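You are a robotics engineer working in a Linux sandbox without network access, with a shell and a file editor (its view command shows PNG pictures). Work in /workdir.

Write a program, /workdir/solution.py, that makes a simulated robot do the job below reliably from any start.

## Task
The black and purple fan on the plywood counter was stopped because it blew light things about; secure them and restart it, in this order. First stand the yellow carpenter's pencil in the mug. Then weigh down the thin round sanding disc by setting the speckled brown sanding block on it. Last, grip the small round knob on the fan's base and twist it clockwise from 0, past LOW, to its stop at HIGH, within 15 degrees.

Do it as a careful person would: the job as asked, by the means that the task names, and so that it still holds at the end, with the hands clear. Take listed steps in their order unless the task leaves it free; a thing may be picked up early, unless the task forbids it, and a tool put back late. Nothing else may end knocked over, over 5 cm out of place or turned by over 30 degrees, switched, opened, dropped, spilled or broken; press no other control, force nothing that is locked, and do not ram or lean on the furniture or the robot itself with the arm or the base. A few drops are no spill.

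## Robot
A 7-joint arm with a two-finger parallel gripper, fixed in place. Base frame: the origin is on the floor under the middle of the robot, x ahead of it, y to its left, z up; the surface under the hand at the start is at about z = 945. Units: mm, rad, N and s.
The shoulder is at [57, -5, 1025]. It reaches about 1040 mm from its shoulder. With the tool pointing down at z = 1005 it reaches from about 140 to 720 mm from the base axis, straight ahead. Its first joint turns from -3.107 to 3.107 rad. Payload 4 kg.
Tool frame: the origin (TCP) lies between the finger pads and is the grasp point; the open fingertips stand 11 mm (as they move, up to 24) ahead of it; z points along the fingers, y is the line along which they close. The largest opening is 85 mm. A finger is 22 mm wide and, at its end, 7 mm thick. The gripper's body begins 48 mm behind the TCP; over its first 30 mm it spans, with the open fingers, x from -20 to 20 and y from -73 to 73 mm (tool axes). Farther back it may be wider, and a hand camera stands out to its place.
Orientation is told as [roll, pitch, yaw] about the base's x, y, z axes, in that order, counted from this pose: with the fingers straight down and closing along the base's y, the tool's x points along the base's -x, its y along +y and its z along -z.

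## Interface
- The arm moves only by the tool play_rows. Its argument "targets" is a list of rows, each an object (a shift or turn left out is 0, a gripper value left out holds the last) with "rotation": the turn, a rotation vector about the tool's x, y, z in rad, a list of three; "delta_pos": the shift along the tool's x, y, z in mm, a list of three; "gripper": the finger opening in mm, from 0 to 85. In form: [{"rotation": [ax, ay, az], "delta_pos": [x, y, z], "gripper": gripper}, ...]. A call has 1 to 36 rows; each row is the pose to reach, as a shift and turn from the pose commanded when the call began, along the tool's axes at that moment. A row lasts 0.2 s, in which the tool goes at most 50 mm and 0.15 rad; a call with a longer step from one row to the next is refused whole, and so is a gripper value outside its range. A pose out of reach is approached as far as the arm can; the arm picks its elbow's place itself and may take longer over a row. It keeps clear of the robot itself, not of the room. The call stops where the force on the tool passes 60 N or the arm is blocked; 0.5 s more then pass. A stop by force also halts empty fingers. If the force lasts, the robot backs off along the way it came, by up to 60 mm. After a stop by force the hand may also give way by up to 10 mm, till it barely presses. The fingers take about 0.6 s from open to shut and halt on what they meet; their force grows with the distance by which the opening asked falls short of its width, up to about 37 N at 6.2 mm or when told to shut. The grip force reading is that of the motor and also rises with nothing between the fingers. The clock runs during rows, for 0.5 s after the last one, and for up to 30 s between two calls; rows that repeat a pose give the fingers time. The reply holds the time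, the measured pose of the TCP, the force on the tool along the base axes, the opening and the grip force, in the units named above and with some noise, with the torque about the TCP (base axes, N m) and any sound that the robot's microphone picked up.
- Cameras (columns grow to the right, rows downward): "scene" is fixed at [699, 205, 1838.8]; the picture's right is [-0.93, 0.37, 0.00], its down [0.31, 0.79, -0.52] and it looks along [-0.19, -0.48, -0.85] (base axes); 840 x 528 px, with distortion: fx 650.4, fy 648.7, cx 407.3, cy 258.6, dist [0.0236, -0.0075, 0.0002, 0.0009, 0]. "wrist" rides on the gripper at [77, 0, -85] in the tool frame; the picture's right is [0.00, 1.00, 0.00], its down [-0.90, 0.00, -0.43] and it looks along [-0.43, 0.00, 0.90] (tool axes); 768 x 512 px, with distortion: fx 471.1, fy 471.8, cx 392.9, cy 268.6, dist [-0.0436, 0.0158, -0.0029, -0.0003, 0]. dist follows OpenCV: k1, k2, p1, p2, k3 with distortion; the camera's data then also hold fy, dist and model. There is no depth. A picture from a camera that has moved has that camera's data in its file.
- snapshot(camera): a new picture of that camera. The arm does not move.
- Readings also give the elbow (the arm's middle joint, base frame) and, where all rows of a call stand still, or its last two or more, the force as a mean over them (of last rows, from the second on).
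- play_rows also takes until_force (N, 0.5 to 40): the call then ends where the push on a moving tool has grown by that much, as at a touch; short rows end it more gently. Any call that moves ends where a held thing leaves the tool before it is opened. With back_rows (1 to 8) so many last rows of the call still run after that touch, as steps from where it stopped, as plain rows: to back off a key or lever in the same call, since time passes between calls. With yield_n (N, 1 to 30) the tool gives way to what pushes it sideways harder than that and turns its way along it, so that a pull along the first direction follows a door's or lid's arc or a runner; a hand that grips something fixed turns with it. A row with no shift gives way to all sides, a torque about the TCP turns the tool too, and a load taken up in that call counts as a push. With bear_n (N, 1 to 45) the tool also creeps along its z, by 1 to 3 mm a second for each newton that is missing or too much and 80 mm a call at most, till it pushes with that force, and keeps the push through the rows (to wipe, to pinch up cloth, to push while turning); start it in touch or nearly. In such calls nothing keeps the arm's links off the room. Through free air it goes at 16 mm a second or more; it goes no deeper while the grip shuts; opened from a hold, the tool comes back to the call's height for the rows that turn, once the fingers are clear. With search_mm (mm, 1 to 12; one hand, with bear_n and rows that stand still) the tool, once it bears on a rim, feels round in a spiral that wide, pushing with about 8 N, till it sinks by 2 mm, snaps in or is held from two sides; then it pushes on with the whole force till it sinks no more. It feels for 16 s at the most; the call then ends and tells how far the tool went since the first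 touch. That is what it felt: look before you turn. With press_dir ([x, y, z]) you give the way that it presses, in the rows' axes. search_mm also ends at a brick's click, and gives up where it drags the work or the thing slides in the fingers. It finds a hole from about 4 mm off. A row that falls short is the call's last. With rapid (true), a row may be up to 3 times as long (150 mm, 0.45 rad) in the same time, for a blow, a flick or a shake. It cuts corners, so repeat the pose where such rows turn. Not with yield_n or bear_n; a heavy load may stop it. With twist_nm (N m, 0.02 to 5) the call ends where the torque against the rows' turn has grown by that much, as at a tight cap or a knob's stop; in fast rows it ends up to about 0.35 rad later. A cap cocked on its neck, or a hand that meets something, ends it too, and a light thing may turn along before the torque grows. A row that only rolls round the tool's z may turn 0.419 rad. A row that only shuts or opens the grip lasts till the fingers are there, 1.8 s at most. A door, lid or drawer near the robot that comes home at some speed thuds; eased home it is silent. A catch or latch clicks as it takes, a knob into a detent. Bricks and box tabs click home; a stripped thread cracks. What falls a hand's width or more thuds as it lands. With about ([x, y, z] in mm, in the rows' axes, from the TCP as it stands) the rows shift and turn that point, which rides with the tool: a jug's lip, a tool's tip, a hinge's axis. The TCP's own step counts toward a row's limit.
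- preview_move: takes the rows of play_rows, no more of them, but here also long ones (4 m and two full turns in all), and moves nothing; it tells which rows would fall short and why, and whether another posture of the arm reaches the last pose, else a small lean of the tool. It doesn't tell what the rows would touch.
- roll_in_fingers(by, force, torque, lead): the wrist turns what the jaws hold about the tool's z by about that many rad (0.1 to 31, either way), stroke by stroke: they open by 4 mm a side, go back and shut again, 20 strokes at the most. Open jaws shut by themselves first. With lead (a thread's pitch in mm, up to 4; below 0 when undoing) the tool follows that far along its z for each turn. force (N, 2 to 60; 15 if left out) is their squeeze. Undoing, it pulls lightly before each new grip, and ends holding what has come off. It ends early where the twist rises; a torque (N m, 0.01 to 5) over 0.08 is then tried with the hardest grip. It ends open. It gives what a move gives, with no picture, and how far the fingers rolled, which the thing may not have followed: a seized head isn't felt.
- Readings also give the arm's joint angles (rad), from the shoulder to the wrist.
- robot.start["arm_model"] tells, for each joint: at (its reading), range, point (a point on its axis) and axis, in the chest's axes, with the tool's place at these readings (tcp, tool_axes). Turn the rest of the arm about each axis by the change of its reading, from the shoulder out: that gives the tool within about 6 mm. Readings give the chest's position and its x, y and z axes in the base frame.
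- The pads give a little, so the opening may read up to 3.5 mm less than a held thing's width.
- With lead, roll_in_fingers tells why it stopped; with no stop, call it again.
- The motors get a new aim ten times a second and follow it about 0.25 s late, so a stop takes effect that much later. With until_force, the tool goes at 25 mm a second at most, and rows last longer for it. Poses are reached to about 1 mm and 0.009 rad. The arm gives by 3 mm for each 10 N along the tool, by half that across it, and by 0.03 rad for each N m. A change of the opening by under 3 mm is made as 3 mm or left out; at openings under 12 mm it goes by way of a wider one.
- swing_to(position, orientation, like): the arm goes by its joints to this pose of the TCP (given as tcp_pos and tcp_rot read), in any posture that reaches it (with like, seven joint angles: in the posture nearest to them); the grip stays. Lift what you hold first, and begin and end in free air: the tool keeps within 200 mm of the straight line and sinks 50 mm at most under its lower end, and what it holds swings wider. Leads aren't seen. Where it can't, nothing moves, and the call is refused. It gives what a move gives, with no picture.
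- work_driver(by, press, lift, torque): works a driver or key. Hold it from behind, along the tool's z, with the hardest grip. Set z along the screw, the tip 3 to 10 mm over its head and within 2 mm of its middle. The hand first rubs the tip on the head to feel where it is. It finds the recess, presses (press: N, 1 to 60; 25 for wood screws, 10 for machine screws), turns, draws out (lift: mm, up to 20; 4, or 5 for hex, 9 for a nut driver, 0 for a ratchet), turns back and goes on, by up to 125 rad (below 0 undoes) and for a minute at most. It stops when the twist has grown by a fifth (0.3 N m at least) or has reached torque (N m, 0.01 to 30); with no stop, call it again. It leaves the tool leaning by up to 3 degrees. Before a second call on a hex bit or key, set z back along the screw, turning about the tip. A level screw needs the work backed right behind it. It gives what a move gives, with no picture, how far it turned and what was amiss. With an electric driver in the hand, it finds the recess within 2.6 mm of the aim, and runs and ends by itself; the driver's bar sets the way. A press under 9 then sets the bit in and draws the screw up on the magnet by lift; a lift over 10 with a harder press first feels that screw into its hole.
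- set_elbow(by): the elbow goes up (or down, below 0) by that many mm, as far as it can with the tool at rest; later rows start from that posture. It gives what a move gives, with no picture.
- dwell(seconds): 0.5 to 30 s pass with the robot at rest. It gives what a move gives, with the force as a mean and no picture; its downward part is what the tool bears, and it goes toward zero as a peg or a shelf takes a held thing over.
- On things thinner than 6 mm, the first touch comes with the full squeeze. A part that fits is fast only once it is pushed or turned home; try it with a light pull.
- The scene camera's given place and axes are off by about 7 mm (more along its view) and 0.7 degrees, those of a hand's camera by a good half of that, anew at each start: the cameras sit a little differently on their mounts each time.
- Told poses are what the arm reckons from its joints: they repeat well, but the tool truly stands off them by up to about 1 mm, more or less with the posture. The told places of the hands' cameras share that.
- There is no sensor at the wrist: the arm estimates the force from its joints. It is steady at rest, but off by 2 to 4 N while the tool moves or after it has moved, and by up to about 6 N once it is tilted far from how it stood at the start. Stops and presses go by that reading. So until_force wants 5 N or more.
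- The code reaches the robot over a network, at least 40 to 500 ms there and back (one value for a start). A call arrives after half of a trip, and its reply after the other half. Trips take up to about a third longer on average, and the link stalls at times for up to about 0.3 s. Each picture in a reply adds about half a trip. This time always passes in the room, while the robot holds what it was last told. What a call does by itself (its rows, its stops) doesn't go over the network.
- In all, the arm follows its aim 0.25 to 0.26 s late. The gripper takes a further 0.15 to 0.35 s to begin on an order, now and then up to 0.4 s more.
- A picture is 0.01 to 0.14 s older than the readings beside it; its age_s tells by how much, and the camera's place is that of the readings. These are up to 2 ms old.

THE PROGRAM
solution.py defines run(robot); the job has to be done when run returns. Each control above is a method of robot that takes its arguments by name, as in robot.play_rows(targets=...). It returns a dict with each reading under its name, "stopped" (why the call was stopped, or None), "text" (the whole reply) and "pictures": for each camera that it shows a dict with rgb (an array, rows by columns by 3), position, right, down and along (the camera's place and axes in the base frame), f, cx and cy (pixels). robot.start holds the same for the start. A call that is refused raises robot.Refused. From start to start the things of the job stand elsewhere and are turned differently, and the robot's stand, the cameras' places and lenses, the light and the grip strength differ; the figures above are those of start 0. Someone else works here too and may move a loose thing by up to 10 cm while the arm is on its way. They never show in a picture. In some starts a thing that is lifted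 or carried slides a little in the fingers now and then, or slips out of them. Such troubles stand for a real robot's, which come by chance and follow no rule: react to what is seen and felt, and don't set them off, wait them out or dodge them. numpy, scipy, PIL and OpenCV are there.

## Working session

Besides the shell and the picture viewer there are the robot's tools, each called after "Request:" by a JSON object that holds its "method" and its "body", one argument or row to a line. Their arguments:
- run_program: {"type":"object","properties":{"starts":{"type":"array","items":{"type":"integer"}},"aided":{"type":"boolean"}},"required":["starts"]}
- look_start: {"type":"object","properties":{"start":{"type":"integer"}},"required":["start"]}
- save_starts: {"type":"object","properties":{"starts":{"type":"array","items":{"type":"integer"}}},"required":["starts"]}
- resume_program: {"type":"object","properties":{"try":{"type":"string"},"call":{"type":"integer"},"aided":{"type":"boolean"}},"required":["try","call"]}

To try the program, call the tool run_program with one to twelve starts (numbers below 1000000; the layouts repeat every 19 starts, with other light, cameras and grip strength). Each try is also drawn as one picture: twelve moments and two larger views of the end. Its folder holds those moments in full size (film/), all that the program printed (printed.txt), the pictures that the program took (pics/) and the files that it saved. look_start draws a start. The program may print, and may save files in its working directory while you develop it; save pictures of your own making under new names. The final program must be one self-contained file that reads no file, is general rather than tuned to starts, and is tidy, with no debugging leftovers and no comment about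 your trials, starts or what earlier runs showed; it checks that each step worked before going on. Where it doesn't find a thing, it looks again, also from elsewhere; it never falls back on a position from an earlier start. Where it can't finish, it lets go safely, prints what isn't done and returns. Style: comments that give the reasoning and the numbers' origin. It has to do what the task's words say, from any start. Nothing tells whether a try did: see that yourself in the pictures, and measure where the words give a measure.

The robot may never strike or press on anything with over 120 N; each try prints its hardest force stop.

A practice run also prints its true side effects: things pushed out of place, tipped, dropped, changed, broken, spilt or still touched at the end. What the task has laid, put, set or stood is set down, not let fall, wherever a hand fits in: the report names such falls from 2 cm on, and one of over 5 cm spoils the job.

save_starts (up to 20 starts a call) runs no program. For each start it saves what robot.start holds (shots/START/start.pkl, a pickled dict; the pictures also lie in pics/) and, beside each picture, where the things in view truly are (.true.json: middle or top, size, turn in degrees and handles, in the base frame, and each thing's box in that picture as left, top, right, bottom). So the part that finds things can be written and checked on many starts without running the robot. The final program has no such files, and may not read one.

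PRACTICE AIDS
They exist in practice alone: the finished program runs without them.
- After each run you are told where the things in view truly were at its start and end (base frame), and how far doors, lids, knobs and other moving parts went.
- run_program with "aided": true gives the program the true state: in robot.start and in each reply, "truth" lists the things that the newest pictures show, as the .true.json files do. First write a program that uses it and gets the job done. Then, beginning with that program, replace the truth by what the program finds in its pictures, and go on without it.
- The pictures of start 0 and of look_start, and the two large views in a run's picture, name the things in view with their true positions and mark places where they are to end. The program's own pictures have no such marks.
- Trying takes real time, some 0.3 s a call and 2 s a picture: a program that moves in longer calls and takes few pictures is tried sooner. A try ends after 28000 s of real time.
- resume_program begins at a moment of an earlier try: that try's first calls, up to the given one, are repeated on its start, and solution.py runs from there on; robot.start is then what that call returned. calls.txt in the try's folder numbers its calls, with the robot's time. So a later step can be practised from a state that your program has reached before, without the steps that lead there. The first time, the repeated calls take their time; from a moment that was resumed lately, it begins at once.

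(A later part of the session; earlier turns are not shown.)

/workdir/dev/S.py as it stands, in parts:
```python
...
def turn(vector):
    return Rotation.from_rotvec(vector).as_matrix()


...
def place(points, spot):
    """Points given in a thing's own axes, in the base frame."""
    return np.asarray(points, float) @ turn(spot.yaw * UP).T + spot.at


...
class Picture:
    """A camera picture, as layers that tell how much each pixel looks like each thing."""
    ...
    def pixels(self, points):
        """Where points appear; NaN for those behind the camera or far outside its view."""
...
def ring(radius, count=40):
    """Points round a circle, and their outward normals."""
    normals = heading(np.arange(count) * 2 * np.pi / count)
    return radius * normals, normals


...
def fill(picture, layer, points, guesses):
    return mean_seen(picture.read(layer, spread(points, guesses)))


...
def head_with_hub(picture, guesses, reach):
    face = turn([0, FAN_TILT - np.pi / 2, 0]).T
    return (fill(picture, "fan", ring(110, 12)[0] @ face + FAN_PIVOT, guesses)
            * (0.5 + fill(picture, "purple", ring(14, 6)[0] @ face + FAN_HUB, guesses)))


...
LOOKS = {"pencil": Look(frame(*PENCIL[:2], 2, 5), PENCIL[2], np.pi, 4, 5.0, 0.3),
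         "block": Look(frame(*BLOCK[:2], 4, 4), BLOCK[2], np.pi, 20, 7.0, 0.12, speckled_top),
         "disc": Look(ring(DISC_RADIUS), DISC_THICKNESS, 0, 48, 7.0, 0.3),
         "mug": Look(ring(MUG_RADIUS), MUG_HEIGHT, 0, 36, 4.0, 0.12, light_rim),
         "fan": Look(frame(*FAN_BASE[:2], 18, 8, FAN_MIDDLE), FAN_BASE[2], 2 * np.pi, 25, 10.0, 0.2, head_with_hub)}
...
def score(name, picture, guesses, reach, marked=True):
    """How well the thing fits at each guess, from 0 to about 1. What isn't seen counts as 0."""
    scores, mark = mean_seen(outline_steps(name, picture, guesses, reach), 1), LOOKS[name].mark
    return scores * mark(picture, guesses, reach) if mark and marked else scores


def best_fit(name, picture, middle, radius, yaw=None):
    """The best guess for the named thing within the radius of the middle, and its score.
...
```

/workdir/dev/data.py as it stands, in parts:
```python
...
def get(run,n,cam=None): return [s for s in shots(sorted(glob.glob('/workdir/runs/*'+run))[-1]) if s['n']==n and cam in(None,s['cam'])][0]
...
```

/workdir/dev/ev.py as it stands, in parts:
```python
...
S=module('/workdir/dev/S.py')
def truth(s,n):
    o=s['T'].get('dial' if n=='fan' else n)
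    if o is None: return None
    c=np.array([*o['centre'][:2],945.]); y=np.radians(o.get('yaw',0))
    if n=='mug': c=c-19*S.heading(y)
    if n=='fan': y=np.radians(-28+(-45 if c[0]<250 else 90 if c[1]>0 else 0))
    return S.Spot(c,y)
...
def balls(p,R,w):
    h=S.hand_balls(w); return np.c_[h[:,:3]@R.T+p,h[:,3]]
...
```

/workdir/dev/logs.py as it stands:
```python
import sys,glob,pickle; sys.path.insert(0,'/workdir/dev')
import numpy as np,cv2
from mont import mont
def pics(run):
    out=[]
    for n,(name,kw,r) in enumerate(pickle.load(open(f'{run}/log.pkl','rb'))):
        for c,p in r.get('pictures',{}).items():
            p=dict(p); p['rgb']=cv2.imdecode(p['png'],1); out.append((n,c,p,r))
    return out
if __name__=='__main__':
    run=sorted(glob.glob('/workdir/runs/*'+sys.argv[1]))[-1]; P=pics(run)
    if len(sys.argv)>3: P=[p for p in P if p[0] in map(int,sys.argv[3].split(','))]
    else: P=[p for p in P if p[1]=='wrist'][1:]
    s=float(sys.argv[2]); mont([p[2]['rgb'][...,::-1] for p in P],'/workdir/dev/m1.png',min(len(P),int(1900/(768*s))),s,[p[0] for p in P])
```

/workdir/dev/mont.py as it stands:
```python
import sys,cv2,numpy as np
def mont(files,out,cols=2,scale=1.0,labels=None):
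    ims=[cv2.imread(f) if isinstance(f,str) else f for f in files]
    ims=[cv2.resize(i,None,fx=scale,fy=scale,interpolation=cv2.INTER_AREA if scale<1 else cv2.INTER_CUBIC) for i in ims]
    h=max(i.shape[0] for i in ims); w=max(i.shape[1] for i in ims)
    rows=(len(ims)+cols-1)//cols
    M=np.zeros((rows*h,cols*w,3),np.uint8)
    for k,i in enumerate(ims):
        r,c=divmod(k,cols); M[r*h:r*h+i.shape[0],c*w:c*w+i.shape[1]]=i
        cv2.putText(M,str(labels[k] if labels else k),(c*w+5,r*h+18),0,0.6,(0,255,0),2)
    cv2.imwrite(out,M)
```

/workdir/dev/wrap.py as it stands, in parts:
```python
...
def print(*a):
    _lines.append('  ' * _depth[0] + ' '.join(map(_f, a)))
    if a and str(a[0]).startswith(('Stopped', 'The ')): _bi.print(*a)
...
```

Request:
{"method": "run_program", "body": {
  "starts": [95,96,97,98,99,100,101,102,103,104],
  "aided": true
}}

```text
start 95: the program ran to its end; ended at 262 s after 101 calls; force stops 0; side effects: none; picture: runs/015_start95/film.png
truly, at the start (base frame, mm): carpenter pencil middle [614.0, -264.0, 948.0], turned -11.0 degrees; mug middle [628.0, -141.0, 992.0], turned -81.0 degrees; sanding block middle [472.0, -258.0, 960.0], turned 69.0 degrees; spare sanding disc middle [740.0, -127.0, 946.0], turned -180.0 degrees; jobsite fan speed dial middle [747.0, -539.0, 995.0], turned to 0.0 degrees (shut 0.0, open 120.0)
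truly, at the end (base frame, mm): carpenter pencil middle [619.0, -16.0, 1031.0], turned -104.0 degrees; mug middle [617.0, -57.0, 992.0], turned -81.0 degrees; sanding block middle [739.0, -127.0, 962.0], turned 109.0 degrees; spare sanding disc middle [740.0, -127.0, 946.0], turned 180.0 degrees; jobsite fan speed dial middle [747.0, -539.0, 995.0], turned to 119.7 degrees (shut 0.0, open 120.0)
truly, parts that move: jobsite fan speed dial turns from 0 (shut) to 120 (open) degrees: 0 at the start, 0 to 119.7 on the way, 119.7 at the end; jobsite fan rotor turns from 0 (shut) to 360 (open) degrees: 0 at the start, 0 to 161914 on the way, 161914 at the end; jobsite fan head turns from -20 (shut) to 60 (open) degrees: 27 at the start, 27 to 27.2 on the way, 27.2 at the end; jobsite fan battery release catch turns from 0 (shut) to 14 (open) degrees: -0 at the start, -0 to -0 on the way, -0 at the end

start 96: the program ran to its end; ended at 39 s after 11 calls; force stops 0; side effects: none; picture: runs/015_start96/film.png
truly, at the start (base frame, mm): carpenter pencil middle [441.0, -262.0, 948.0], turned -86.0 degrees; mug middle [520.0, 58.0, 992.0], turned -60.0 degrees; sanding block middle [515.0, -274.0, 960.0], turned -94.0 degrees; spare sanding disc middle [550.0, -139.0, 946.0], turned 177.0 degrees; jobsite fan speed dial middle [601.0, -512.0, 995.0], turned to 0.0 degrees (shut 0.0, open 120.0)
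truly, at the end (base frame, mm): carpenter pencil middle [441.0, -262.0, 948.0], turned -86.0 degrees; mug middle [520.0, 58.0, 992.0], turned -60.0 degrees; sanding block middle [515.0, -274.0, 960.0], turned -94.0 degrees; spare sanding disc middle [550.0, -139.0, 946.0], turned 177.0 degrees; jobsite fan speed dial middle [601.0, -512.0, 995.0], turned to 0.0 degrees (shut 0.0, open 120.0); jobsite fan rotor middle [652.0, -539.0, 1201.0], turned to 0.0 degrees (shut 0.0, open 360.0); jobsite fan head middle [659.0, -543.0, 1197.0], turned to 27.0 degrees (shut -20.0, open 60.0)
truly, parts that move: jobsite fan speed dial turns from 0 (shut) to 120 (open) degrees: 0 at the start, 0 to 0 on the way, 0 at the end; jobsite fan rotor turns from 0 (shut) to 360 (open) degrees: 0 at the start, 0 to 0 on the way, 0 at the end; jobsite fan head turns from -20 (shut) to 60 (open) degrees: 27 at the start, 27 to 27 on the way, 27 at the end
Stopped: the mug could not be found. Not done: stand the pencil in the mug; set the block on the disc; turn the knob to HIGH.

start 97: the program ran to its end; ended at 42 s after 11 calls; force stops 0; side effects: none; picture: runs/015_start97/film.png
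truly, at the start (base frame, mm): carpenter pencil middle [387.0, -260.0, 948.0], turned 110.0 degrees; mug middle [396.0, 113.0, 992.0], turned -151.0 degrees; sanding block middle [640.0, -267.0, 960.0], turned 103.0 degrees; spare sanding disc middle [662.0, -33.0, 946.0], turned 98.0 degrees; jobsite fan speed dial middle [654.0, -512.0, 995.0], turned to 0.0 degrees (shut 0.0, open 120.0)
truly, at the end (base frame, mm): carpenter pencil middle [387.0, -260.0, 948.0], turned 110.0 degrees; mug middle [396.0, 113.0, 992.0], turned -151.0 degrees; sanding block middle [640.0, -267.0, 960.0], turned 103.0 degrees; spare sanding disc middle [662.0, -33.0, 946.0], turned 98.0 degrees; jobsite fan speed dial middle [654.0, -512.0, 995.0], turned to 0.0 degrees (shut 0.0, open 120.0)
truly, parts that move: jobsite fan speed dial turns from 0 (shut) to 120 (open) degrees: 0 at the start, 0 to 0 on the way, 0 at the end
Stopped: the mug and the pencil could not be found. Not done: stand the pencil in the mug; set the block on the disc; turn the knob to HIGH.

start 98: the program ran to its end; ended at 41 s after 11 calls; force stops 0; side effects: none; picture: runs/015_start98/film.png
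truly, at the start (base frame, mm): carpenter pencil middle [409.0, -255.0, 948.0], turned -97.0 degrees; mug middle [442.0, 73.0, 992.0], turned -42.0 degrees; sanding block middle [481.0, -245.0, 960.0], turned -86.0 degrees; spare sanding disc middle [734.0, -210.0, 946.0], turned 121.0 degrees; jobsite fan speed dial middle [560.0, -512.0, 995.0], turned to 0.0 degrees (shut 0.0, open 120.0); jobsite fan rotor middle [611.0, -539.0, 1201.0], turned to 0.0 degrees (shut 0.0, open 360.0); jobsite fan head middle [618.0, -543.0, 1197.0], turned to 27.0 degrees (shut -20.0, open 60.0)
truly, at the end (base frame, mm): carpenter pencil middle [409.0, -255.0, 948.0], turned -97.0 degrees; mug middle [442.0, 73.0, 992.0], turned -42.0 degrees; sanding block middle [481.0, -245.0, 960.0], turned -86.0 degrees; spare sanding disc middle [734.0, -210.0, 946.0], turned 121.0 degrees; jobsite fan speed dial middle [560.0, -512.0, 995.0], turned to 0.0 degrees (shut 0.0, open 120.0); jobsite fan rotor middle [611.0, -539.0, 1201.0], turned to 0.0 degrees (shut 0.0, open 360.0); jobsite fan head middle [618.0, -543.0, 1197.0], turned to 27.0 degrees (shut -20.0, open 60.0)
truly, parts that move: jobsite fan speed dial turns from 0 (shut) to 120 (open) degrees: 0 at the start, 0 to 0 on the way, 0 at the end; jobsite fan rotor turns from 0 (shut) to 360 (open) degrees: 0 at the start, 0 to 0 on the way, 0 at the end; jobsite fan head turns from -20 (shut) to 60 (open) degrees: 27 at the start, 27 to 27 on the way, 27 at the end; jobsite fan battery release catch turns from 0 (shut) to 14 (open) degrees: -0 at the start, -0 to -0 on the way, -0 at the end
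Stopped: the mug could not be found. Not done: stand the pencil in the mug; set the block on the disc; turn the knob to HIGH.

start 99: the program ran to its end; ended at 186 s after 79 calls; force stops 0; side effects: none; picture: runs/015_start99/film.png
truly, at the start (base frame, mm): carpenter pencil middle [479.0, -356.0, 948.0], turned 66.0 degrees; mug middle [508.0, -142.0, 992.0], turned 1.0 degrees; sanding block middle [645.0, -170.0, 960.0], turned 172.0 degrees; spare sanding disc middle [861.0, -92.0, 946.0], turned 101.0 degrees; jobsite fan speed dial middle [699.0, -512.0, 995.0], turned to 0.0 degrees (shut 0.0, open 120.0)
truly, at the end (base frame, mm): carpenter pencil middle [494.0, -130.0, 1015.0], turned 68.0 degrees; mug middle [508.0, -142.0, 992.0], turned 1.0 degrees; sanding block middle [861.0, -93.0, 962.0], turned -172.0 degrees; spare sanding disc middle [861.0, -92.0, 946.0], turned 101.0 degrees; jobsite fan speed dial middle [699.0, -512.0, 995.0], turned to 0.0 degrees (shut 0.0, open 120.0)
truly, parts that move: jobsite fan speed dial turns from 0 (shut) to 120 (open) degrees: 0 at the start, 0 to 0 on the way, 0 at the end; jobsite fan rotor turns from 0 (shut) to 360 (open) degrees: 0 at the start, 0 to 0 on the way, 0 at the end; jobsite fan head turns from -20 (shut) to 60 (open) degrees: 27 at the start, 27 to 27 on the way, 27 at the end; jobsite fan battery release catch turns from 0 (shut) to 14 (open) degrees: -0 at the start, -0 to -0 on the way, -0 at the end
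Stopped: there is no room to reach the knob. Not done: turn the knob to HIGH.

start 100: the program ran to its end; ended at 252 s after 103 calls; force stops 0; side effects: none; picture: runs/015_start100/film.png
truly, at the start (base frame, mm): carpenter pencil middle [177.0, -393.0, 948.0], turned 54.0 degrees; mug middle [376.0, -374.0, 992.0], turned -67.0 degrees; sanding block middle [271.0, -572.0, 960.0], turned -62.0 degrees; spare sanding disc middle [472.0, -706.0, 946.0], turned 65.0 degrees; jobsite fan speed dial middle [143.0, -867.0, 995.0], turned to 0.0 degrees (shut 0.0, open 120.0)
truly, at the end (base frame, mm): carpenter pencil middle [381.0, -353.0, 1015.0], turned 23.0 degrees; mug middle [376.0, -374.0, 992.0], turned -67.0 degrees; sanding block middle [474.0, -707.0, 962.0], turned -59.0 degrees; spare sanding disc middle [472.0, -706.0, 946.0], turned 65.0 degrees; jobsite fan speed dial middle [144.0, -866.0, 995.0], turned to 119.9 degrees (shut 0.0, open 120.0)
truly, parts that move: jobsite fan speed dial turns from 0 (shut) to 120 (open) degrees: 0 at the start, 0 to 119.9 on the way, 119.9 at the end; jobsite fan rotor turns from 0 (shut) to 360 (open) degrees: 0 at the start, 0 to 220325 on the way, 220325 at the end; jobsite fan head turns from -20 (shut) to 60 (open) degrees: 27 at the start, 27 to 27.2 on the way, 27.2 at the end; jobsite fan battery release catch turns from 0 (shut) to 14 (open) degrees: -0 at the start, -0 to -0 on the way, -0 at the end

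start 101: the program ran to its end; ended at 40 s after 11 calls; force stops 0; side effects: none; picture: runs/015_start101/film.png
truly, at the start (base frame, mm): carpenter pencil middle [397.0, -191.0, 948.0], turned 19.0 degrees; mug middle [402.0, 64.0, 992.0], turned 101.0 degrees; sanding block middle [579.0, -270.0, 960.0], turned 79.0 degrees; spare sanding disc middle [706.0, -244.0, 946.0], turned 110.0 degrees; jobsite fan speed dial middle [600.0, -512.0, 995.0], turned to 0.0 degrees (shut 0.0, open 120.0)
truly, at the end (base frame, mm): carpenter pencil middle [397.0, -191.0, 948.0], turned 19.0 degrees; mug middle [402.0, 64.0, 992.0], turned 101.0 degrees; sanding block middle [579.0, -270.0, 960.0], turned 79.0 degrees; spare sanding disc middle [706.0, -244.0, 946.0], turned 110.0 degrees; jobsite fan speed dial middle [600.0, -512.0, 995.0], turned to 0.0 degrees (shut 0.0, open 120.0); jobsite fan rotor middle [651.0, -539.0, 1201.0], turned to 0.0 degrees (shut 0.0, open 360.0); jobsite fan head middle [658.0, -543.0, 1197.0], turned to 27.0 degrees (shut -20.0, open 60.0)
truly, parts that move: jobsite fan speed dial turns from 0 (shut) to 120 (open) degrees: 0 at the start, 0 to 0 on the way, 0 at the end; jobsite fan rotor turns from 0 (shut) to 360 (open) degrees: 0 at the start, 0 to 0 on the way, 0 at the end; jobsite fan head turns from -20 (shut) to 60 (open) degrees: 27 at the start, 27 to 27 on the way, 27 at the end; jobsite fan battery release catch turns from 0 (shut) to 14 (open) degrees: -0 at the start, -0 to -0 on the way, -0 at the end
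Stopped: the mug could not be found. Not done: stand the pencil in the mug; set the block on the disc; turn the knob to HIGH.

start 102: the program ran to its end; ended at 59 s after 14 calls; force stops 0; side effects: none; picture: runs/015_start102/film.png
truly, at the start (base frame, mm): carpenter pencil middle [370.0, 467.0, 948.0], turned -90.0 degrees; mug middle [303.0, 477.0, 992.0], turned -94.0 degrees; sanding block middle [171.0, 586.0, 960.0], turned 89.0 degrees; spare sanding disc middle [35.0, 781.0, 946.0], turned 42.0 degrees; jobsite fan speed dial middle [562.0, 714.0, 995.0], turned to 0.0 degrees (shut 0.0, open 120.0)
truly, at the end (base frame, mm): carpenter pencil middle [370.0, 467.0, 948.0], turned -90.0 degrees; mug middle [303.0, 477.0, 992.0], turned -94.0 degrees; sanding block middle [171.0, 586.0, 960.0], turned 89.0 degrees; spare sanding disc middle [35.0, 781.0, 946.0], turned 42.0 degrees; jobsite fan speed dial middle [562.0, 714.0, 995.0], turned to 0.0 degrees (shut 0.0, open 120.0)
truly, parts that move: jobsite fan speed dial turns from 0 (shut) to 120 (open) degrees: 0 at the start, 0 to 0 on the way, 0 at the end
Stopped: the mug and the pencil could not be found. Not done: stand the pencil in the mug; set the block on the disc; turn the knob to HIGH.

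start 103: the program ran to its end; ended at 37 s after 11 calls; force stops 0; side effects: none; picture: runs/015_start103/film.png
truly, at the start (base frame, mm): carpenter pencil middle [326.0, -318.0, 948.0], turned -68.0 degrees; mug middle [392.0, -107.0, 992.0], turned -71.0 degrees; sanding block middle [456.0, -326.0, 960.0], turned 46.0 degrees; spare sanding disc middle [601.0, -208.0, 946.0], turned -175.0 degrees; jobsite fan speed dial middle [555.0, -562.0, 995.0], turned to 0.0 degrees (shut 0.0, open 120.0)
truly, at the end (base frame, mm): carpenter pencil middle [326.0, -318.0, 948.0], turned -68.0 degrees; mug middle [392.0, -107.0, 992.0], turned -71.0 degrees; sanding block middle [456.0, -326.0, 960.0], turned 46.0 degrees; spare sanding disc middle [601.0, -208.0, 946.0], turned -175.0 degrees; jobsite fan speed dial middle [555.0, -562.0, 995.0], turned to 0.0 degrees (shut 0.0, open 120.0); jobsite fan rotor middle [606.0, -589.0, 1201.0], turned to 0.0 degrees (shut 0.0, open 360.0); jobsite fan head middle [612.0, -593.0, 1197.0], turned to 27.0 degrees (shut -20.0, open 60.0)
truly, parts that move: jobsite fan speed dial turns from 0 (shut) to 120 (open) degrees: 0 at the start, 0 to 0 on the way, 0 at the end; jobsite fan rotor turns from 0 (shut) to 360 (open) degrees: 0 at the start, 0 to 0 on the way, 0 at the end; jobsite fan head turns from -20 (shut) to 60 (open) degrees: 27 at the start, 27 to 27 on the way, 27 at the end; jobsite fan battery release catch turns from 0 (shut) to 14 (open) degrees: -0 at the start, -0 to -0 on the way, -0 at the end
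Stopped: the mug could not be found. Not done: stand the pencil in the mug; set the block on the disc; turn the knob to HIGH.

start 104: the program ran to its end; ended at 250 s after 118 calls; force stops 0; side effects: none; picture: runs/015_start104/film.png
truly, at the start (base frame, mm): carpenter pencil middle [380.0, -184.0, 948.0], turned -85.0 degrees; mug middle [499.0, -253.0, 992.0], turned 98.0 degrees; sanding block middle [640.0, -307.0, 960.0], turned -152.0 degrees; spare sanding disc middle [719.0, -139.0, 946.0], turned 150.0 degrees; jobsite fan speed dial middle [694.0, -562.0, 995.0], turned to 0.0 degrees (shut 0.0, open 120.0)
truly, at the end (base frame, mm): carpenter pencil middle [501.0, -296.0, 1032.0], turned 75.0 degrees; mug middle [499.0, -253.0, 992.0], turned 98.0 degrees; sanding block middle [723.0, -138.0, 962.0], turned -162.0 degrees; spare sanding disc middle [719.0, -139.0, 946.0], turned 150.0 degrees; jobsite fan speed dial middle [694.0, -562.0, 995.0], turned to 114.0 degrees (shut 0.0, open 120.0)
truly, parts that move: jobsite fan speed dial turns from 0 (shut) to 120 (open) degrees: 0 at the start, 0 to 114 on the way, 114 at the end; jobsite fan rotor turns from 0 (shut) to 360 (open) degrees: 0 at the start, 0 to 230258 on the way, 230258 at the end; jobsite fan head turns from -20 (shut) to 60 (open) degrees: 27 at the start, 27 to 27.3 on the way, 27.3 at the end; jobsite fan battery release catch turns from 0 (shut) to 14 (open) degrees: -0 at the start, -0 to -0 on the way, -0 at the end
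```

```bash
cd /workdir && for s in 96 97 102 103; do echo == $s; grep -v "swing t\|camera_error" runs/015_start$s/out.txt | cut -c1-130 ; done
```

```text
== 96
# 1 scene
 fit pencil [ 441.2 -269.9   94.6] 0.64 shown 1.00 err [ 0.2 -7.9] true yaw -86.0 z 948.0
 fit mug [510.1  68.7   0. ] 0.32 shown 1.00 err [-0.43 -5.78] true yaw -60.0 z 992.0
 fit block [ 514.  -278.5   86. ] 0.26 shown 1.00 err [-1.03 -4.52] true yaw -94.0 z 960.0
 fit disc [ 549.3 -145.6    0. ] 0.75 shown 1.00 err [-0.69 -6.59] true yaw 177.0 z 946.0
> survey
  take -> Way0.[ 496.1 -200.4 1380. ]
  # 3 wrist
   fit mug [ 700.7 -477.4    0. ] 0.05 shown 1.00 err [ 190.2 -551.9] true yaw -60.0 z 992.0
   fit pencil [ 546.9 -316.4  103. ] 0.01 shown 1.00 err [105.9 -54.4] true yaw -86.0 z 948.0
   fit disc [ 547.  -138.4    0. ] 0.39 shown 0.40 err [-2.98  0.61] true yaw 177.0 z 946.0
   fit fan [ 606.9 -514.4  340.7] 0.43 shown 0.80 err [ 5.93 -2.4 ] true yaw None z 995.0
   fit block [ 516.2 -272.3   84.9] 0.18 shown 0.56 err [1.24 1.73] true yaw -94.0 z 960.0
  take -> Way0.[ 496.1 -200.4 1380. ]
  # 5 wrist
   fit pencil [ 440.8 -260.6   94.6] 0.97 shown 1.00 err [-0.17  1.38] true yaw -86.0 z 948.0
   fit mug [ 562.8 -583.4    0. ] 0.04 shown 1.00 err [  52.3 -657.9] true yaw -60.0 z 992.0
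   fit disc [ 549.7 -139.5    0. ] 0.9 shown 1.00 err [-0.29 -0.54] true yaw 177.0 z 946.0
   fit fan [ 552.2 -493.5  338.9] 0.21 shown 1.00 err [-48.8  18.5] true yaw None z 995.0
   fit block [ 513.7 -275.8   90.5] 0.3 shown 1.00 err [-1.29 -1.76] true yaw -94.0 z 960.0
  take -> Way0.[ 496.1 -200.4 1380. ]
  # 7 wrist
   fit mug [ 537.5 -563.8    0. ] 0.05 shown 1.00 err [  27.  -638.3] true yaw -60.0 z 992.0
  take -> Way0.[ 496.1 -200.4 1380. ]
  # 10 wrist
   fit mug [511.6  75.3   0. ] 0.07 shown 0.33 err [1.11 0.85] true yaw -60.0 z 992.0
  take -> None
  take -> None
  take -> None
Stopped: the mug could not be found. Not done: stand the pencil in the mug; set the block on the disc; turn the knob to HIGH.
> withdraw
  take -> Way0.[ 496.1 -200.4 1380. ]
== 97
# 1 scene
 fit pencil [ 409.7 -255.9  109.6] 0.53 shown 1.00 err [22.7  4.1] true yaw 110.0 z 948.0
 fit mug [430.5 123.1   0. ] 0.26 shown 1.00 err [17.9  0.9] true yaw -151.0 z 992.0
 fit block [ 661.4 -260.2  105.6] 0.27 shown 1.00 err [21.4  6.8] true yaw 103.0 z 960.0
 fit disc [682.3 -29.9   0. ] 0.93 shown 1.00 err [20.3  3.1] true yaw 98.0 z 946.0
> survey
  take -> Way0.[ 520.7 -135.5 1380. ]
  # 3 wrist
   fit mug [ 827.  -679.3    0. ] 0.07 shown 1.00 err [ 414.4 -801.5] true yaw -151.0 z 992.0
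   fit block [ 642.6 -265.4  103. ] 0.43 shown 1.00 err [2.58 1.58] true yaw 103.0 z 960.0
   fit fan [ 660.  -508.9  332.9] 0.48 shown 0.93 err [5.95 3.11] true yaw None z 995.0
   fit pencil [ 680.3 -305.2  111.3] 0.01 shown 1.00 err [293.3 -45.2] true yaw 110.0 z 948.0
   fit disc [665.8 -29.5   0. ] 0.61 shown 0.70 err [3.85 3.51] true yaw 98.0 z 946.0
  take -> Way0.[ 520.7 -135.5 1380. ]
  # 5 wrist
   fit pencil [ 389.9 -257.4  109.9] 0.65 shown 0.74 err [2.87 2.62] true yaw 110.0 z 948.0
   fit mug [ 753.8 -495.1    0. ] 0.06 shown 0.68 err [ 341.1 -617.3] true yaw -151.0 z 992.0
   fit disc [667.7 -31.5   0. ] 0.99 shown 1.00 err [5.73 1.46] true yaw 98.0 z 946.0
  take -> Way0.[ 520.7 -135.5 1380. ]
  # 7 wrist
   fit pencil [ 393.8 -269.4  109.3] 0.32 shown 0.33 err [ 6.8 -9.4] true yaw 110.0 z 948.0
   fit mug [ 814.3 -682.6    0. ] 0.06 shown 1.00 err [ 401.7 -804.8] true yaw -151.0 z 992.0
  take -> Way0.[ 520.7 -135.5 1380. ]
  # 10 wrist
   fit pencil [ 623.8 -296.3  103.3] 0.01 shown 0.58 err [236.8 -36.3] true yaw 110.0 z 948.0
   fit mug [ 786.6 -457.2    0. ] 0.02 shown 0.62 err [ 374.  -579.4] true yaw -151.0 z 992.0
  take -> None
  take -> None
  take -> None
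Stopped: the mug and the pencil could not be found. Not done: stand the pencil in the mug; set the block on the disc; turn the kno
> withdraw
  take -> Way0.[ 520.7 -135.5 1380. ]
== 102
# 1 scene
 fit pencil [382.6 460.5  90. ] 0.91 shown 1.00 err [12.6 -6.5] true yaw -90.0 z 948.0
 fit mug [316.1 487.7   0. ] 0.28 shown 1.00 err [11.8 -8.3] true yaw -94.0 z 992.0
 fit block [190.  575.6  88.3] 0.26 shown 1.00 err [ 19.  -10.4] true yaw 89.0 z 960.0
 fit disc [ 52.4 773.4   0. ] 0.56 shown 1.00 err [17.4 -7.6] true yaw 42.0 z 946.0
> survey
  take -> Way0.[ 223.9  451.2 1380. ]
  # 3 wrist
   fit pencil [367.1 467.9  90. ] 0.47 shown 0.65 err [-2.91  0.9 ] true yaw -90.0 z 948.0
   fit mug [302.4 495.    0. ] 0.24 shown 0.75 err [-1.89 -0.92] true yaw -94.0 z 992.0
   fit block [169.  586.4  89.1] 0.45 shown 1.00 err [-2.04  0.39] true yaw 89.0 z 960.0
   fit fan [559.3 717.6  62.1] 0.52 shown 1.00 err [-2.72  3.61] true yaw None z 995.0
   fit disc [ 31.6 782.    0. ] 0.66 shown 0.68 err [-3.42  1.  ] true yaw 42.0 z 946.0
  REFUSED swing_to it found no way there; nothing moved
  take -> None
  REFUSED swing_to it found no way there; nothing moved
  take -> None
  take -> Way0.[ 223.9  451.2 1380. ]
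  # 9 wrist
   fit pencil [367.4 500.5  89.9] 0.28 shown 0.59 err [-2.6 33.5] true yaw -90.0 z 948.0
   fit mug [303.1 494.4   0. ] 0.25 shown 0.82 err [-1.23 -1.55] true yaw -94.0 z 992.0
   fit disc [ 31.8 780.6   0. ] 0.99 shown 1.00 err [-3.19 -0.39] true yaw 42.0 z 946.0
  take -> None
  take -> None
  take -> None
Stopped: the mug and the pencil could not be found. Not done: stand the pencil in the mug; set the block on the disc; turn the kno
> withdraw
  REFUSED swing_to it found no way there; nothing moved
  take -> Way0.[ 223.9  451.2 1380. ]
== 103
# 1 scene
 fit pencil [ 341.2 -309.1  112.5] 0.38 shown 1.00 err [15.2  8.9] true yaw -68.0 z 948.0
 fit mug [387.1 -89.6   0. ] 0.1 shown 1.00 err [ 1.27 -0.6 ] true yaw -71.0 z 992.0
 fit block [ 461.4 -320.6   43.9] 0.33 shown 1.00 err [5.4  5.44] true yaw 46.0 z 960.0
 fit disc [ 604.5 -204.1    0. ] 0.99 shown 1.00 err [3.47 3.94] true yaw -175.0 z 946.0
> survey
  take -> Way0.[ 440.3 -292.9 1380. ]
  # 3 wrist
   fit pencil [ 438.  -365.3   33.3] 0.01 shown 0.42 err [112.  -47.3] true yaw -68.0 z 948.0
   fit disc [ 601.2 -207.3    0. ] 0.45 shown 0.55 err [0.25 0.74] true yaw -175.0 z 946.0
   fit mug [ 658.7 -533.8    0. ] 0.07 shown 1.00 err [ 272.9 -444.7] true yaw -71.0 z 992.0
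   fit fan [ 589.8 -629.    61.7] 0.41 shown 0.99 err [ 34.8 -67. ] true yaw None z 995.0
   fit block [ 458.1 -326.4   45.6] 0.12 shown 0.45 err [ 2.07 -0.43] true yaw 46.0 z 960.0
  take -> Way0.[ 440.3 -292.9 1380. ]
  # 5 wrist
   fit pencil [ 327.5 -319.5  112.1] 0.96 shown 1.00 err [ 1.48 -1.55] true yaw -68.0 z 948.0
   fit disc [ 603.  -210.5    0. ] 0.99 shown 1.00 err [ 2.01 -2.47] true yaw -175.0 z 946.0
   fit mug [388. -91.   0.] 0.12 shown 0.60 err [ 2.19 -1.97] true yaw -71.0 z 992.0
   fit block [ 461.2 -326.6   46. ] 0.2 shown 1.00 err [ 5.19 -0.6 ] true yaw 46.0 z 960.0
  take -> Way0.[ 440.3 -292.9 1380. ]
  # 7 wrist
   fit mug [ 664.4 -536.     0. ] 0.06 shown 1.00 err [ 278.6 -446.9] true yaw -71.0 z 992.0
  take -> Way0.[ 440.3 -292.9 1380. ]
  # 10 wrist
   fit mug [ 735.7 -776.     0. ] 0.08 shown 0.62 err [ 349.9 -687. ] true yaw -71.0 z 992.0
  take -> None
  take -> None
  take -> None
Stopped: the mug could not be found. Not done: stand the pencil in the mug; set the block on the disc; turn the knob to HIGH.
> withdraw
  take -> Way0.[ 440.3 -292.9 1380. ]
```

```bash
cd /workdir && python - <<'E'
import sys,glob; sys.path.insert(0,'dev')
from logs import pics; from mont import mont
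ims=[];lab=[]
for s in (96,97,102,103):
    P=pics(f'runs/015_start{s}')
    for n,c,p,r in P:
        if n in (1,3,5,7,9): ims.append(__import__('cv2').resize(p['rgb'][...,::-1],(768,512))); lab.append(f'{s}:{n}')
    while len(ims)%4: ims.append(ims[-1]*0); lab.append('')
mont(ims,'dev/m1.png',4,0.6,lab)
E
cat dev/data.py dev/e1.py | head -80
```

```text
import sys,glob,pickle,json; sys.path.insert(0,'/workdir/dev')
import numpy as np,cv2
from scipy.spatial.transform import Rotation as Ro
def shots(run):
    "each picture of a logged run, with the arm's last readings and the last known truth of each thing"
    out=[]; T={}; rd=None
    for n,(name,kw,r) in enumerate(pickle.load(open(f'{run}/log.pkl','rb'))):
        if 'tcp_pos' in r: rd=r
        seen={}
        for o in r.get('truth',[]) if r.get('pictures') else []:
            k=o['name'].split()[-1]; seen[k]=o
        T={**T,**seen}
        for c,p in r.get('pictures',{}).items():
            p=dict(p); p['rgb']=cv2.imdecode(p['png'],1)
            out.append(dict(run=run.split('/')[-1],n=n,cam=c,pic=p,T=T,seen=set(seen),p=np.array(rd['tcp_pos']),R=Ro.from_euler('xyz',rd['tcp_rot']).as_matrix()@np.diag([-1,1,-1.]),w=rd['grip_width']))
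    return out
def get(run,n,cam=None): return [s for s in shots(sorted(glob.glob('/workdir/runs/*'+run))[-1]) if s['n']==n and cam in(None,s['cam'])][0]
def dataset(f=lambda s:True):
    for s in pickle.load(open('/workdir/dev/set.pkl','rb')):
        if f(s): s=dict(s); s['pic']=dict(s['pic'],rgb=cv2.imdecode(s['pic']['png'],1)); yield s
from ev import *
from multiprocessing import Pool
cv2.setNumThreads(0)
names=sys.argv[1:] or list(S.LOOKS)
def one(s):
    t0=time.time(); P=S.Picture(s['pic'],0,balls(s['p'],s['R'],s['w'])); line=''; out={}
    for n in names:
        f,sc=S.find(n,P,np.array([57,0,0]),1000); t=truth(s,n)
        e=error(n,f,t) if t else np.full(3,np.nan); bad=not(np.hypot(*e[:2])<45 and abs(e[2])<12)
        out[n]=[np.hypot(*e[:2]),abs(e[2]),sc,bad]
        if bad: line+=f' {n} {e.round()} {sc:.2f}'
    if line: print(s['run'],line,round(time.time()-t0,1),flush=True)
    return out
R=Pool(2).map(one,list(dataset(lambda s:s['cam']=='scene' and s['n']==0)))
for n in names:
    r=np.array([x[n] for x in R]); g=r[r[:,3]==0]; print(n,len(g),'/',len(r),'err',np.percentile(g[:,0],[50,100]).round(1),'yaw',np.percentile(g[:,1],[50,100]).round(1),'score',np.percentile(g[:,2],[0,10,50,100]).round(2))
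```

View /workdir/dev/m1.png

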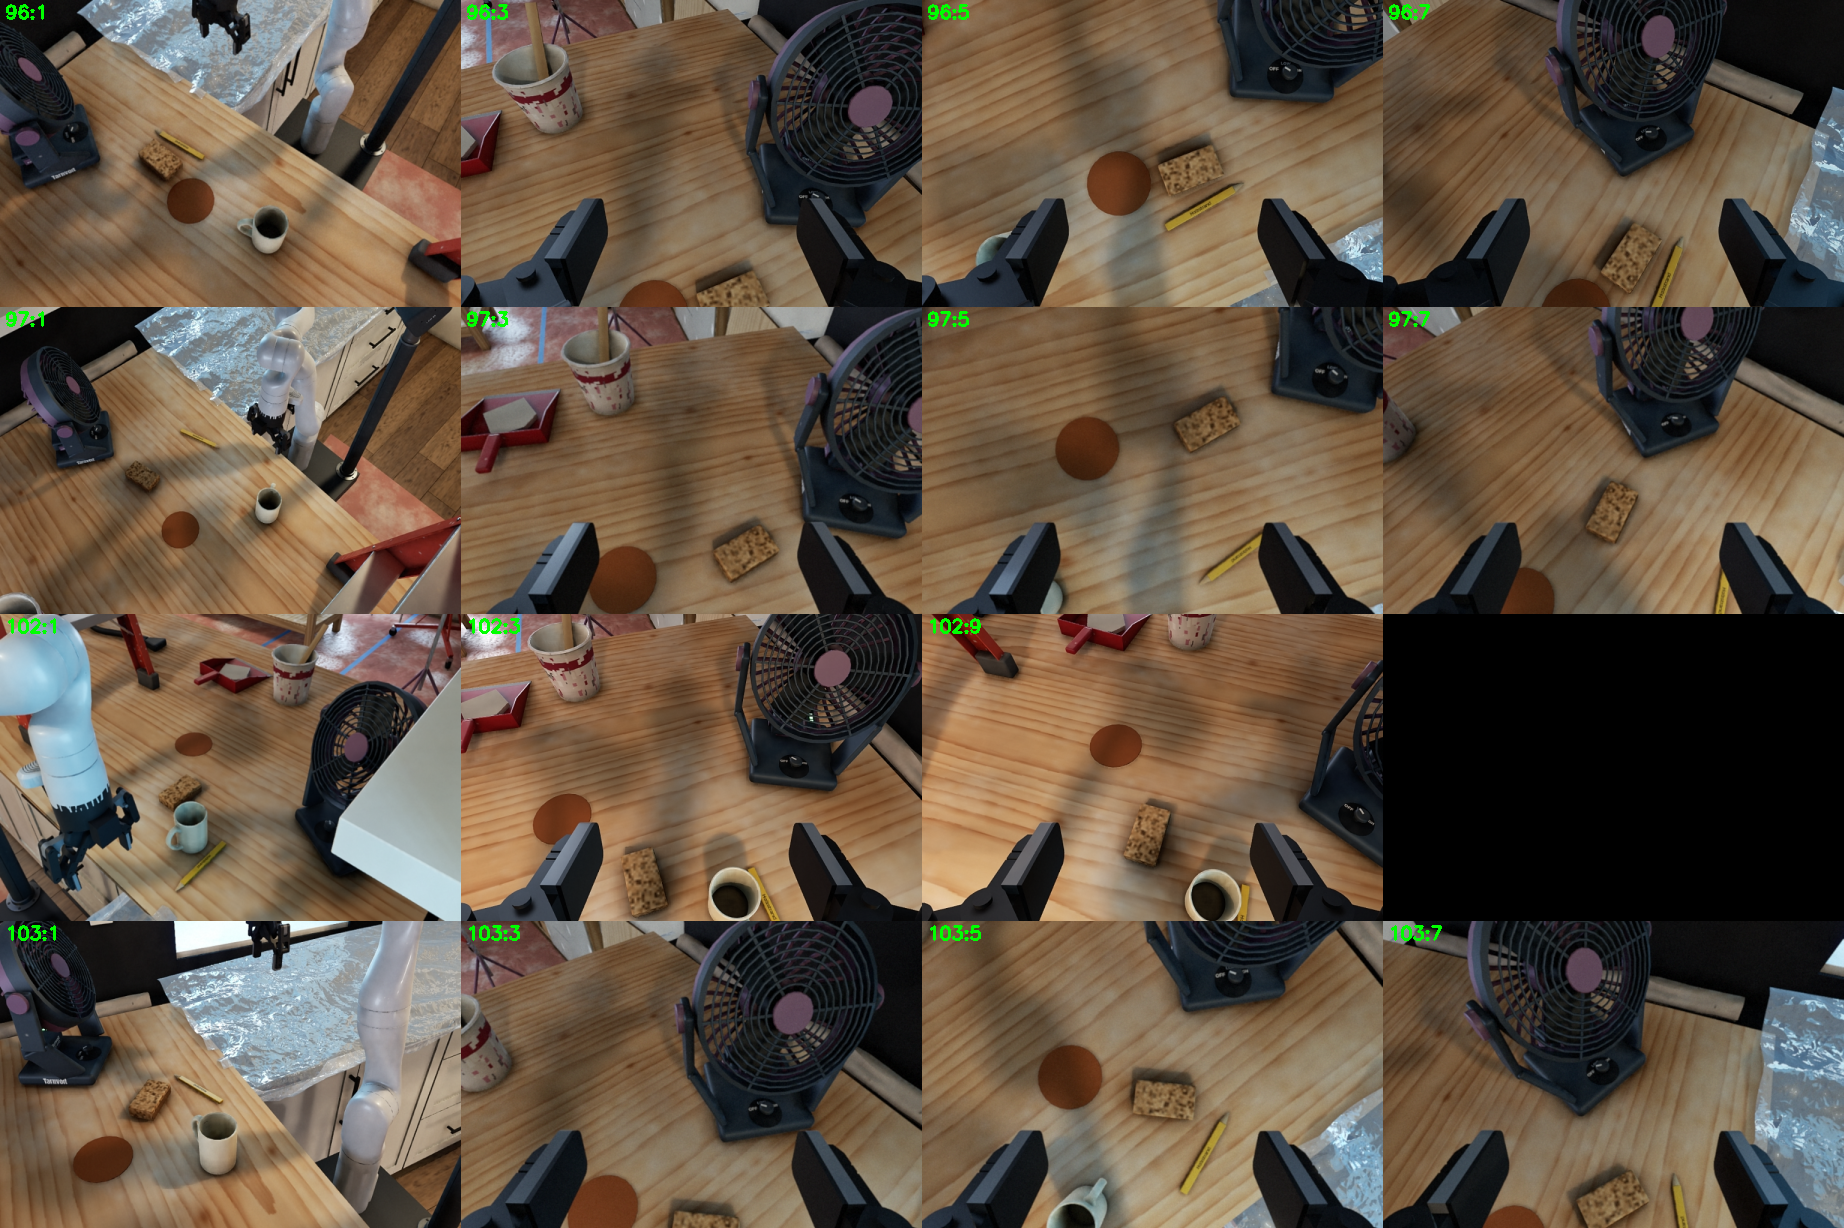

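```bash
cd /workdir && cat dev/ev.py; cat > dev/t1.py <<'E'
from ev import *
from data import get
for run,n in (('015_start103',3),('015_start96',3),('015_start96',5),('015_start97',3)):
    s=get(run,n); P=S.Picture(s['pic'],0,balls(s['p'],s['R'],s['w']))
    d=s['T']['dial']['centre']
    g,sc=S.best_fit('fan',P,np.array([57,0,0]),1050); print(run,n,'best',g.round(2),sc.round(2),S.head_with_hub(P,g[None],6))
    g,sc=S.best_fit('fan',P,np.array(d),20); print('   near truth',g.round(2),sc.round(2),S.head_with_hub(P,g[None],6),d)
    for r in (10,6,3): print('   ',S.score('fan',P,g[None],r,False),S.fill(P,'purple',S.ring(14, 6)[0] @ S.turn([0, S.FAN_TILT - np.pi / 2, 0]).T + S.FAN_HUB,g[None]))
E
cd dev && python t1.py; grep -v "swing t\|camera_error\| wrist$" ../runs/015_start99/out.txt | tail -22 | cut -c1-130
```

```text
from data import *
from fake import module
import time,warnings
S=module('/workdir/dev/S.py')
def truth(s,n):
    o=s['T'].get('dial' if n=='fan' else n)
    if o is None: return None
    c=np.array([*o['centre'][:2],945.]); y=np.radians(o.get('yaw',0))
    if n=='mug': c=c-19*S.heading(y)
    if n=='fan': y=np.radians(-28+(-45 if c[0]<250 else 90 if c[1]>0 else 0))
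    return S.Spot(c,y)
def error(n,f,t):
    d=(f.at-t.at)@S.turn(t.yaw*S.UP); per=S.LOOKS[n].period
    return np.array([d[0],d[1],np.degrees(S.wrap(f.yaw-t.yaw,per)) if per else 0])
def balls(p,R,w):
    h=S.hand_balls(w); return np.c_[h[:,:3]@R.T+p,h[:,3]]
_m={}
def tool(s):
    "tool pose from the camera's data"
    d=s['pic']; A=np.array([d['right'],d['down'],d['along']]).T
    return S.Pose(s['p'],s['R'])
def calib():
    import os
    if os.path.exists('/workdir/dev/cal.pkl'): return pickle.load(open('/workdir/dev/cal.pkl','rb'))
    C={}
    for s in dataset(lambda s:s['cam']=='wrist' and s['w']>80 and s['run'][0]=='0'):
        L=C.setdefault(s['run'],[])
        if len(L)<5: L.append(S.camera_error(S.Picture(s['pic']),tool(s),s['w']))
    pickle.dump(C,open('/workdir/dev/cal.pkl','wb')); return C
def wrist(s,hide=True):
    e=np.median(calib()[s['run']],0) if s['run'] in calib() else S.camera_error(S.Picture(s['pic']),tool(s),s['w'])
    return S.Picture(s['pic'],s['R']@e,balls(s['p'],s['R'],s['w']) if hide else ())
015_start103 3 best [ 592.86 -627.52    1.08] 0.42 [1.30904908]
   near truth [ 559.96 -558.91    5.79] 0.4 [1.20467353] [555.0, -562.0, 995.0]
    [0.34711488] [1.]
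    [0.32996611] [1.]
    [0.33840068] [1.]
015_start96 3 best [ 648.2  -600.      1.23] 0.44 [1.18218672]
   near truth [ 6.1284e+02 -5.2620e+02 -2.7000e-01] 0.43 [1.433146] [601.0, -512.0, 995.0]
    [0.33015293] [1.]
    [0.29923073] [1.]
    [0.23030341] [1.]
015_start96 5 best [ 554.62 -490.38    5.85] 0.14 [0.77777778]
   near truth [ 602.54 -511.71    5.86] 0.13 [0.33333333] [601.0, -512.0, 995.0]
    [0.45276276] [0.]
    [0.39453324] [0.]
    [0.27035069] [0.]
015_start97 3 best [ 658.   -507.75    5.81] 0.41 [1.19504254]
   near truth [ 657.8  -507.34    5.79] 0.43 [1.23567336] [654.0, -512.0, 995.0]
    [0.40342522] [1.]
    [0.34978024] [1.]
    [0.228158] [1.]
  # 66 grip 62.1 [0.  2.4 0.3]
> set_block
  take -> Way0.[ 856.2  -93.9 1023.2]
  # 72 grip 84.7 [0.9 2.1 1.4]
> inspect disc
  take -> Way0.[ 761.8  -82.1 1151.2]
   fit disc [858.3 -93.4   0. ] 0.6 shown 1.00 err [-2.68 -1.44] true yaw 101.0 z 946.0
   fit mug [ 343.5 -179.9    0. ] 0. shown 0.00 err [-145.5  -37.6] true yaw 1.0 z 992.0
   fit block [859.5 -93.9   8.1] 0.43 shown 1.00 err [-1.54 -0.9 ] true yaw -172.0 z 962.0
 fit block [858.3 -94.4   8.3] 0.42 shown 1.00 err [-2.73 -1.36] true yaw -172.0 z 962.0
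block_lies -> True
> turn_knob
  > inspect fan
    take -> Way0.[ 749.5 -249.  1150. ]
     fit fan [ 777.5 -483.1  241.3] 0.4 shown 1.00 err [78.5 28.9] true yaw None z 995.0
     fit mug [ 551.5 -273.5    0. ] 0. shown 0.00 err [  62.5 -131.2] true yaw 1.0 z 992.0
     fit block [ 717.4 -144.3    0. ] 0. shown 0.00 err [-143.6  -51.3] true yaw -172.0 z 962.0
  find_pointer -> None
  take -> None
Stopped: there is no room to reach the knob. Not done: turn the knob to HIGH.
> withdraw
  take -> Way0.[ 531.9  -87.6 1380. ]
```

```bash
cd /workdir/dev && cat > t2.py <<'E'
from ev import *
from data import get
from mont import mont
ims=[]
for run,n in (('015_start103',3),('015_start96',3),('015_start99',3),('015_start102',3)):
    s=get(run,n); P=S.Picture(s['pic'],0,balls(s['p'],s['R'],s['w']))
    t=truth(s,'fan'); im=s['pic']['rgb'].copy()
    face=S.turn([0, S.FAN_TILT - np.pi / 2, 0]).T
    for pts in (S.ring(25,30)[0]@face+S.FAN_HUB, S.ring(141,60)[0]@face+S.FAN_PIVOT, S.LOOKS['fan'].outline[0]):
        for u in P.pixels(S.place(pts,t)):
            if np.isfinite(u).all(): cv2.circle(im,tuple(u.round().astype(int)),1,(0,255,0),-1)
    g=lambda x:np.dstack([np.nan_to_num(x).clip(0,1)*255]*3).astype(np.uint8)
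    ims+=[im,g(P.layers['purple']),g(P.layers['fan']),g(P.layers['light']/3+0.8)]
mont(ims,'m1.png',4,0.6)
E
python t2.py
```

```text
(no output)
```

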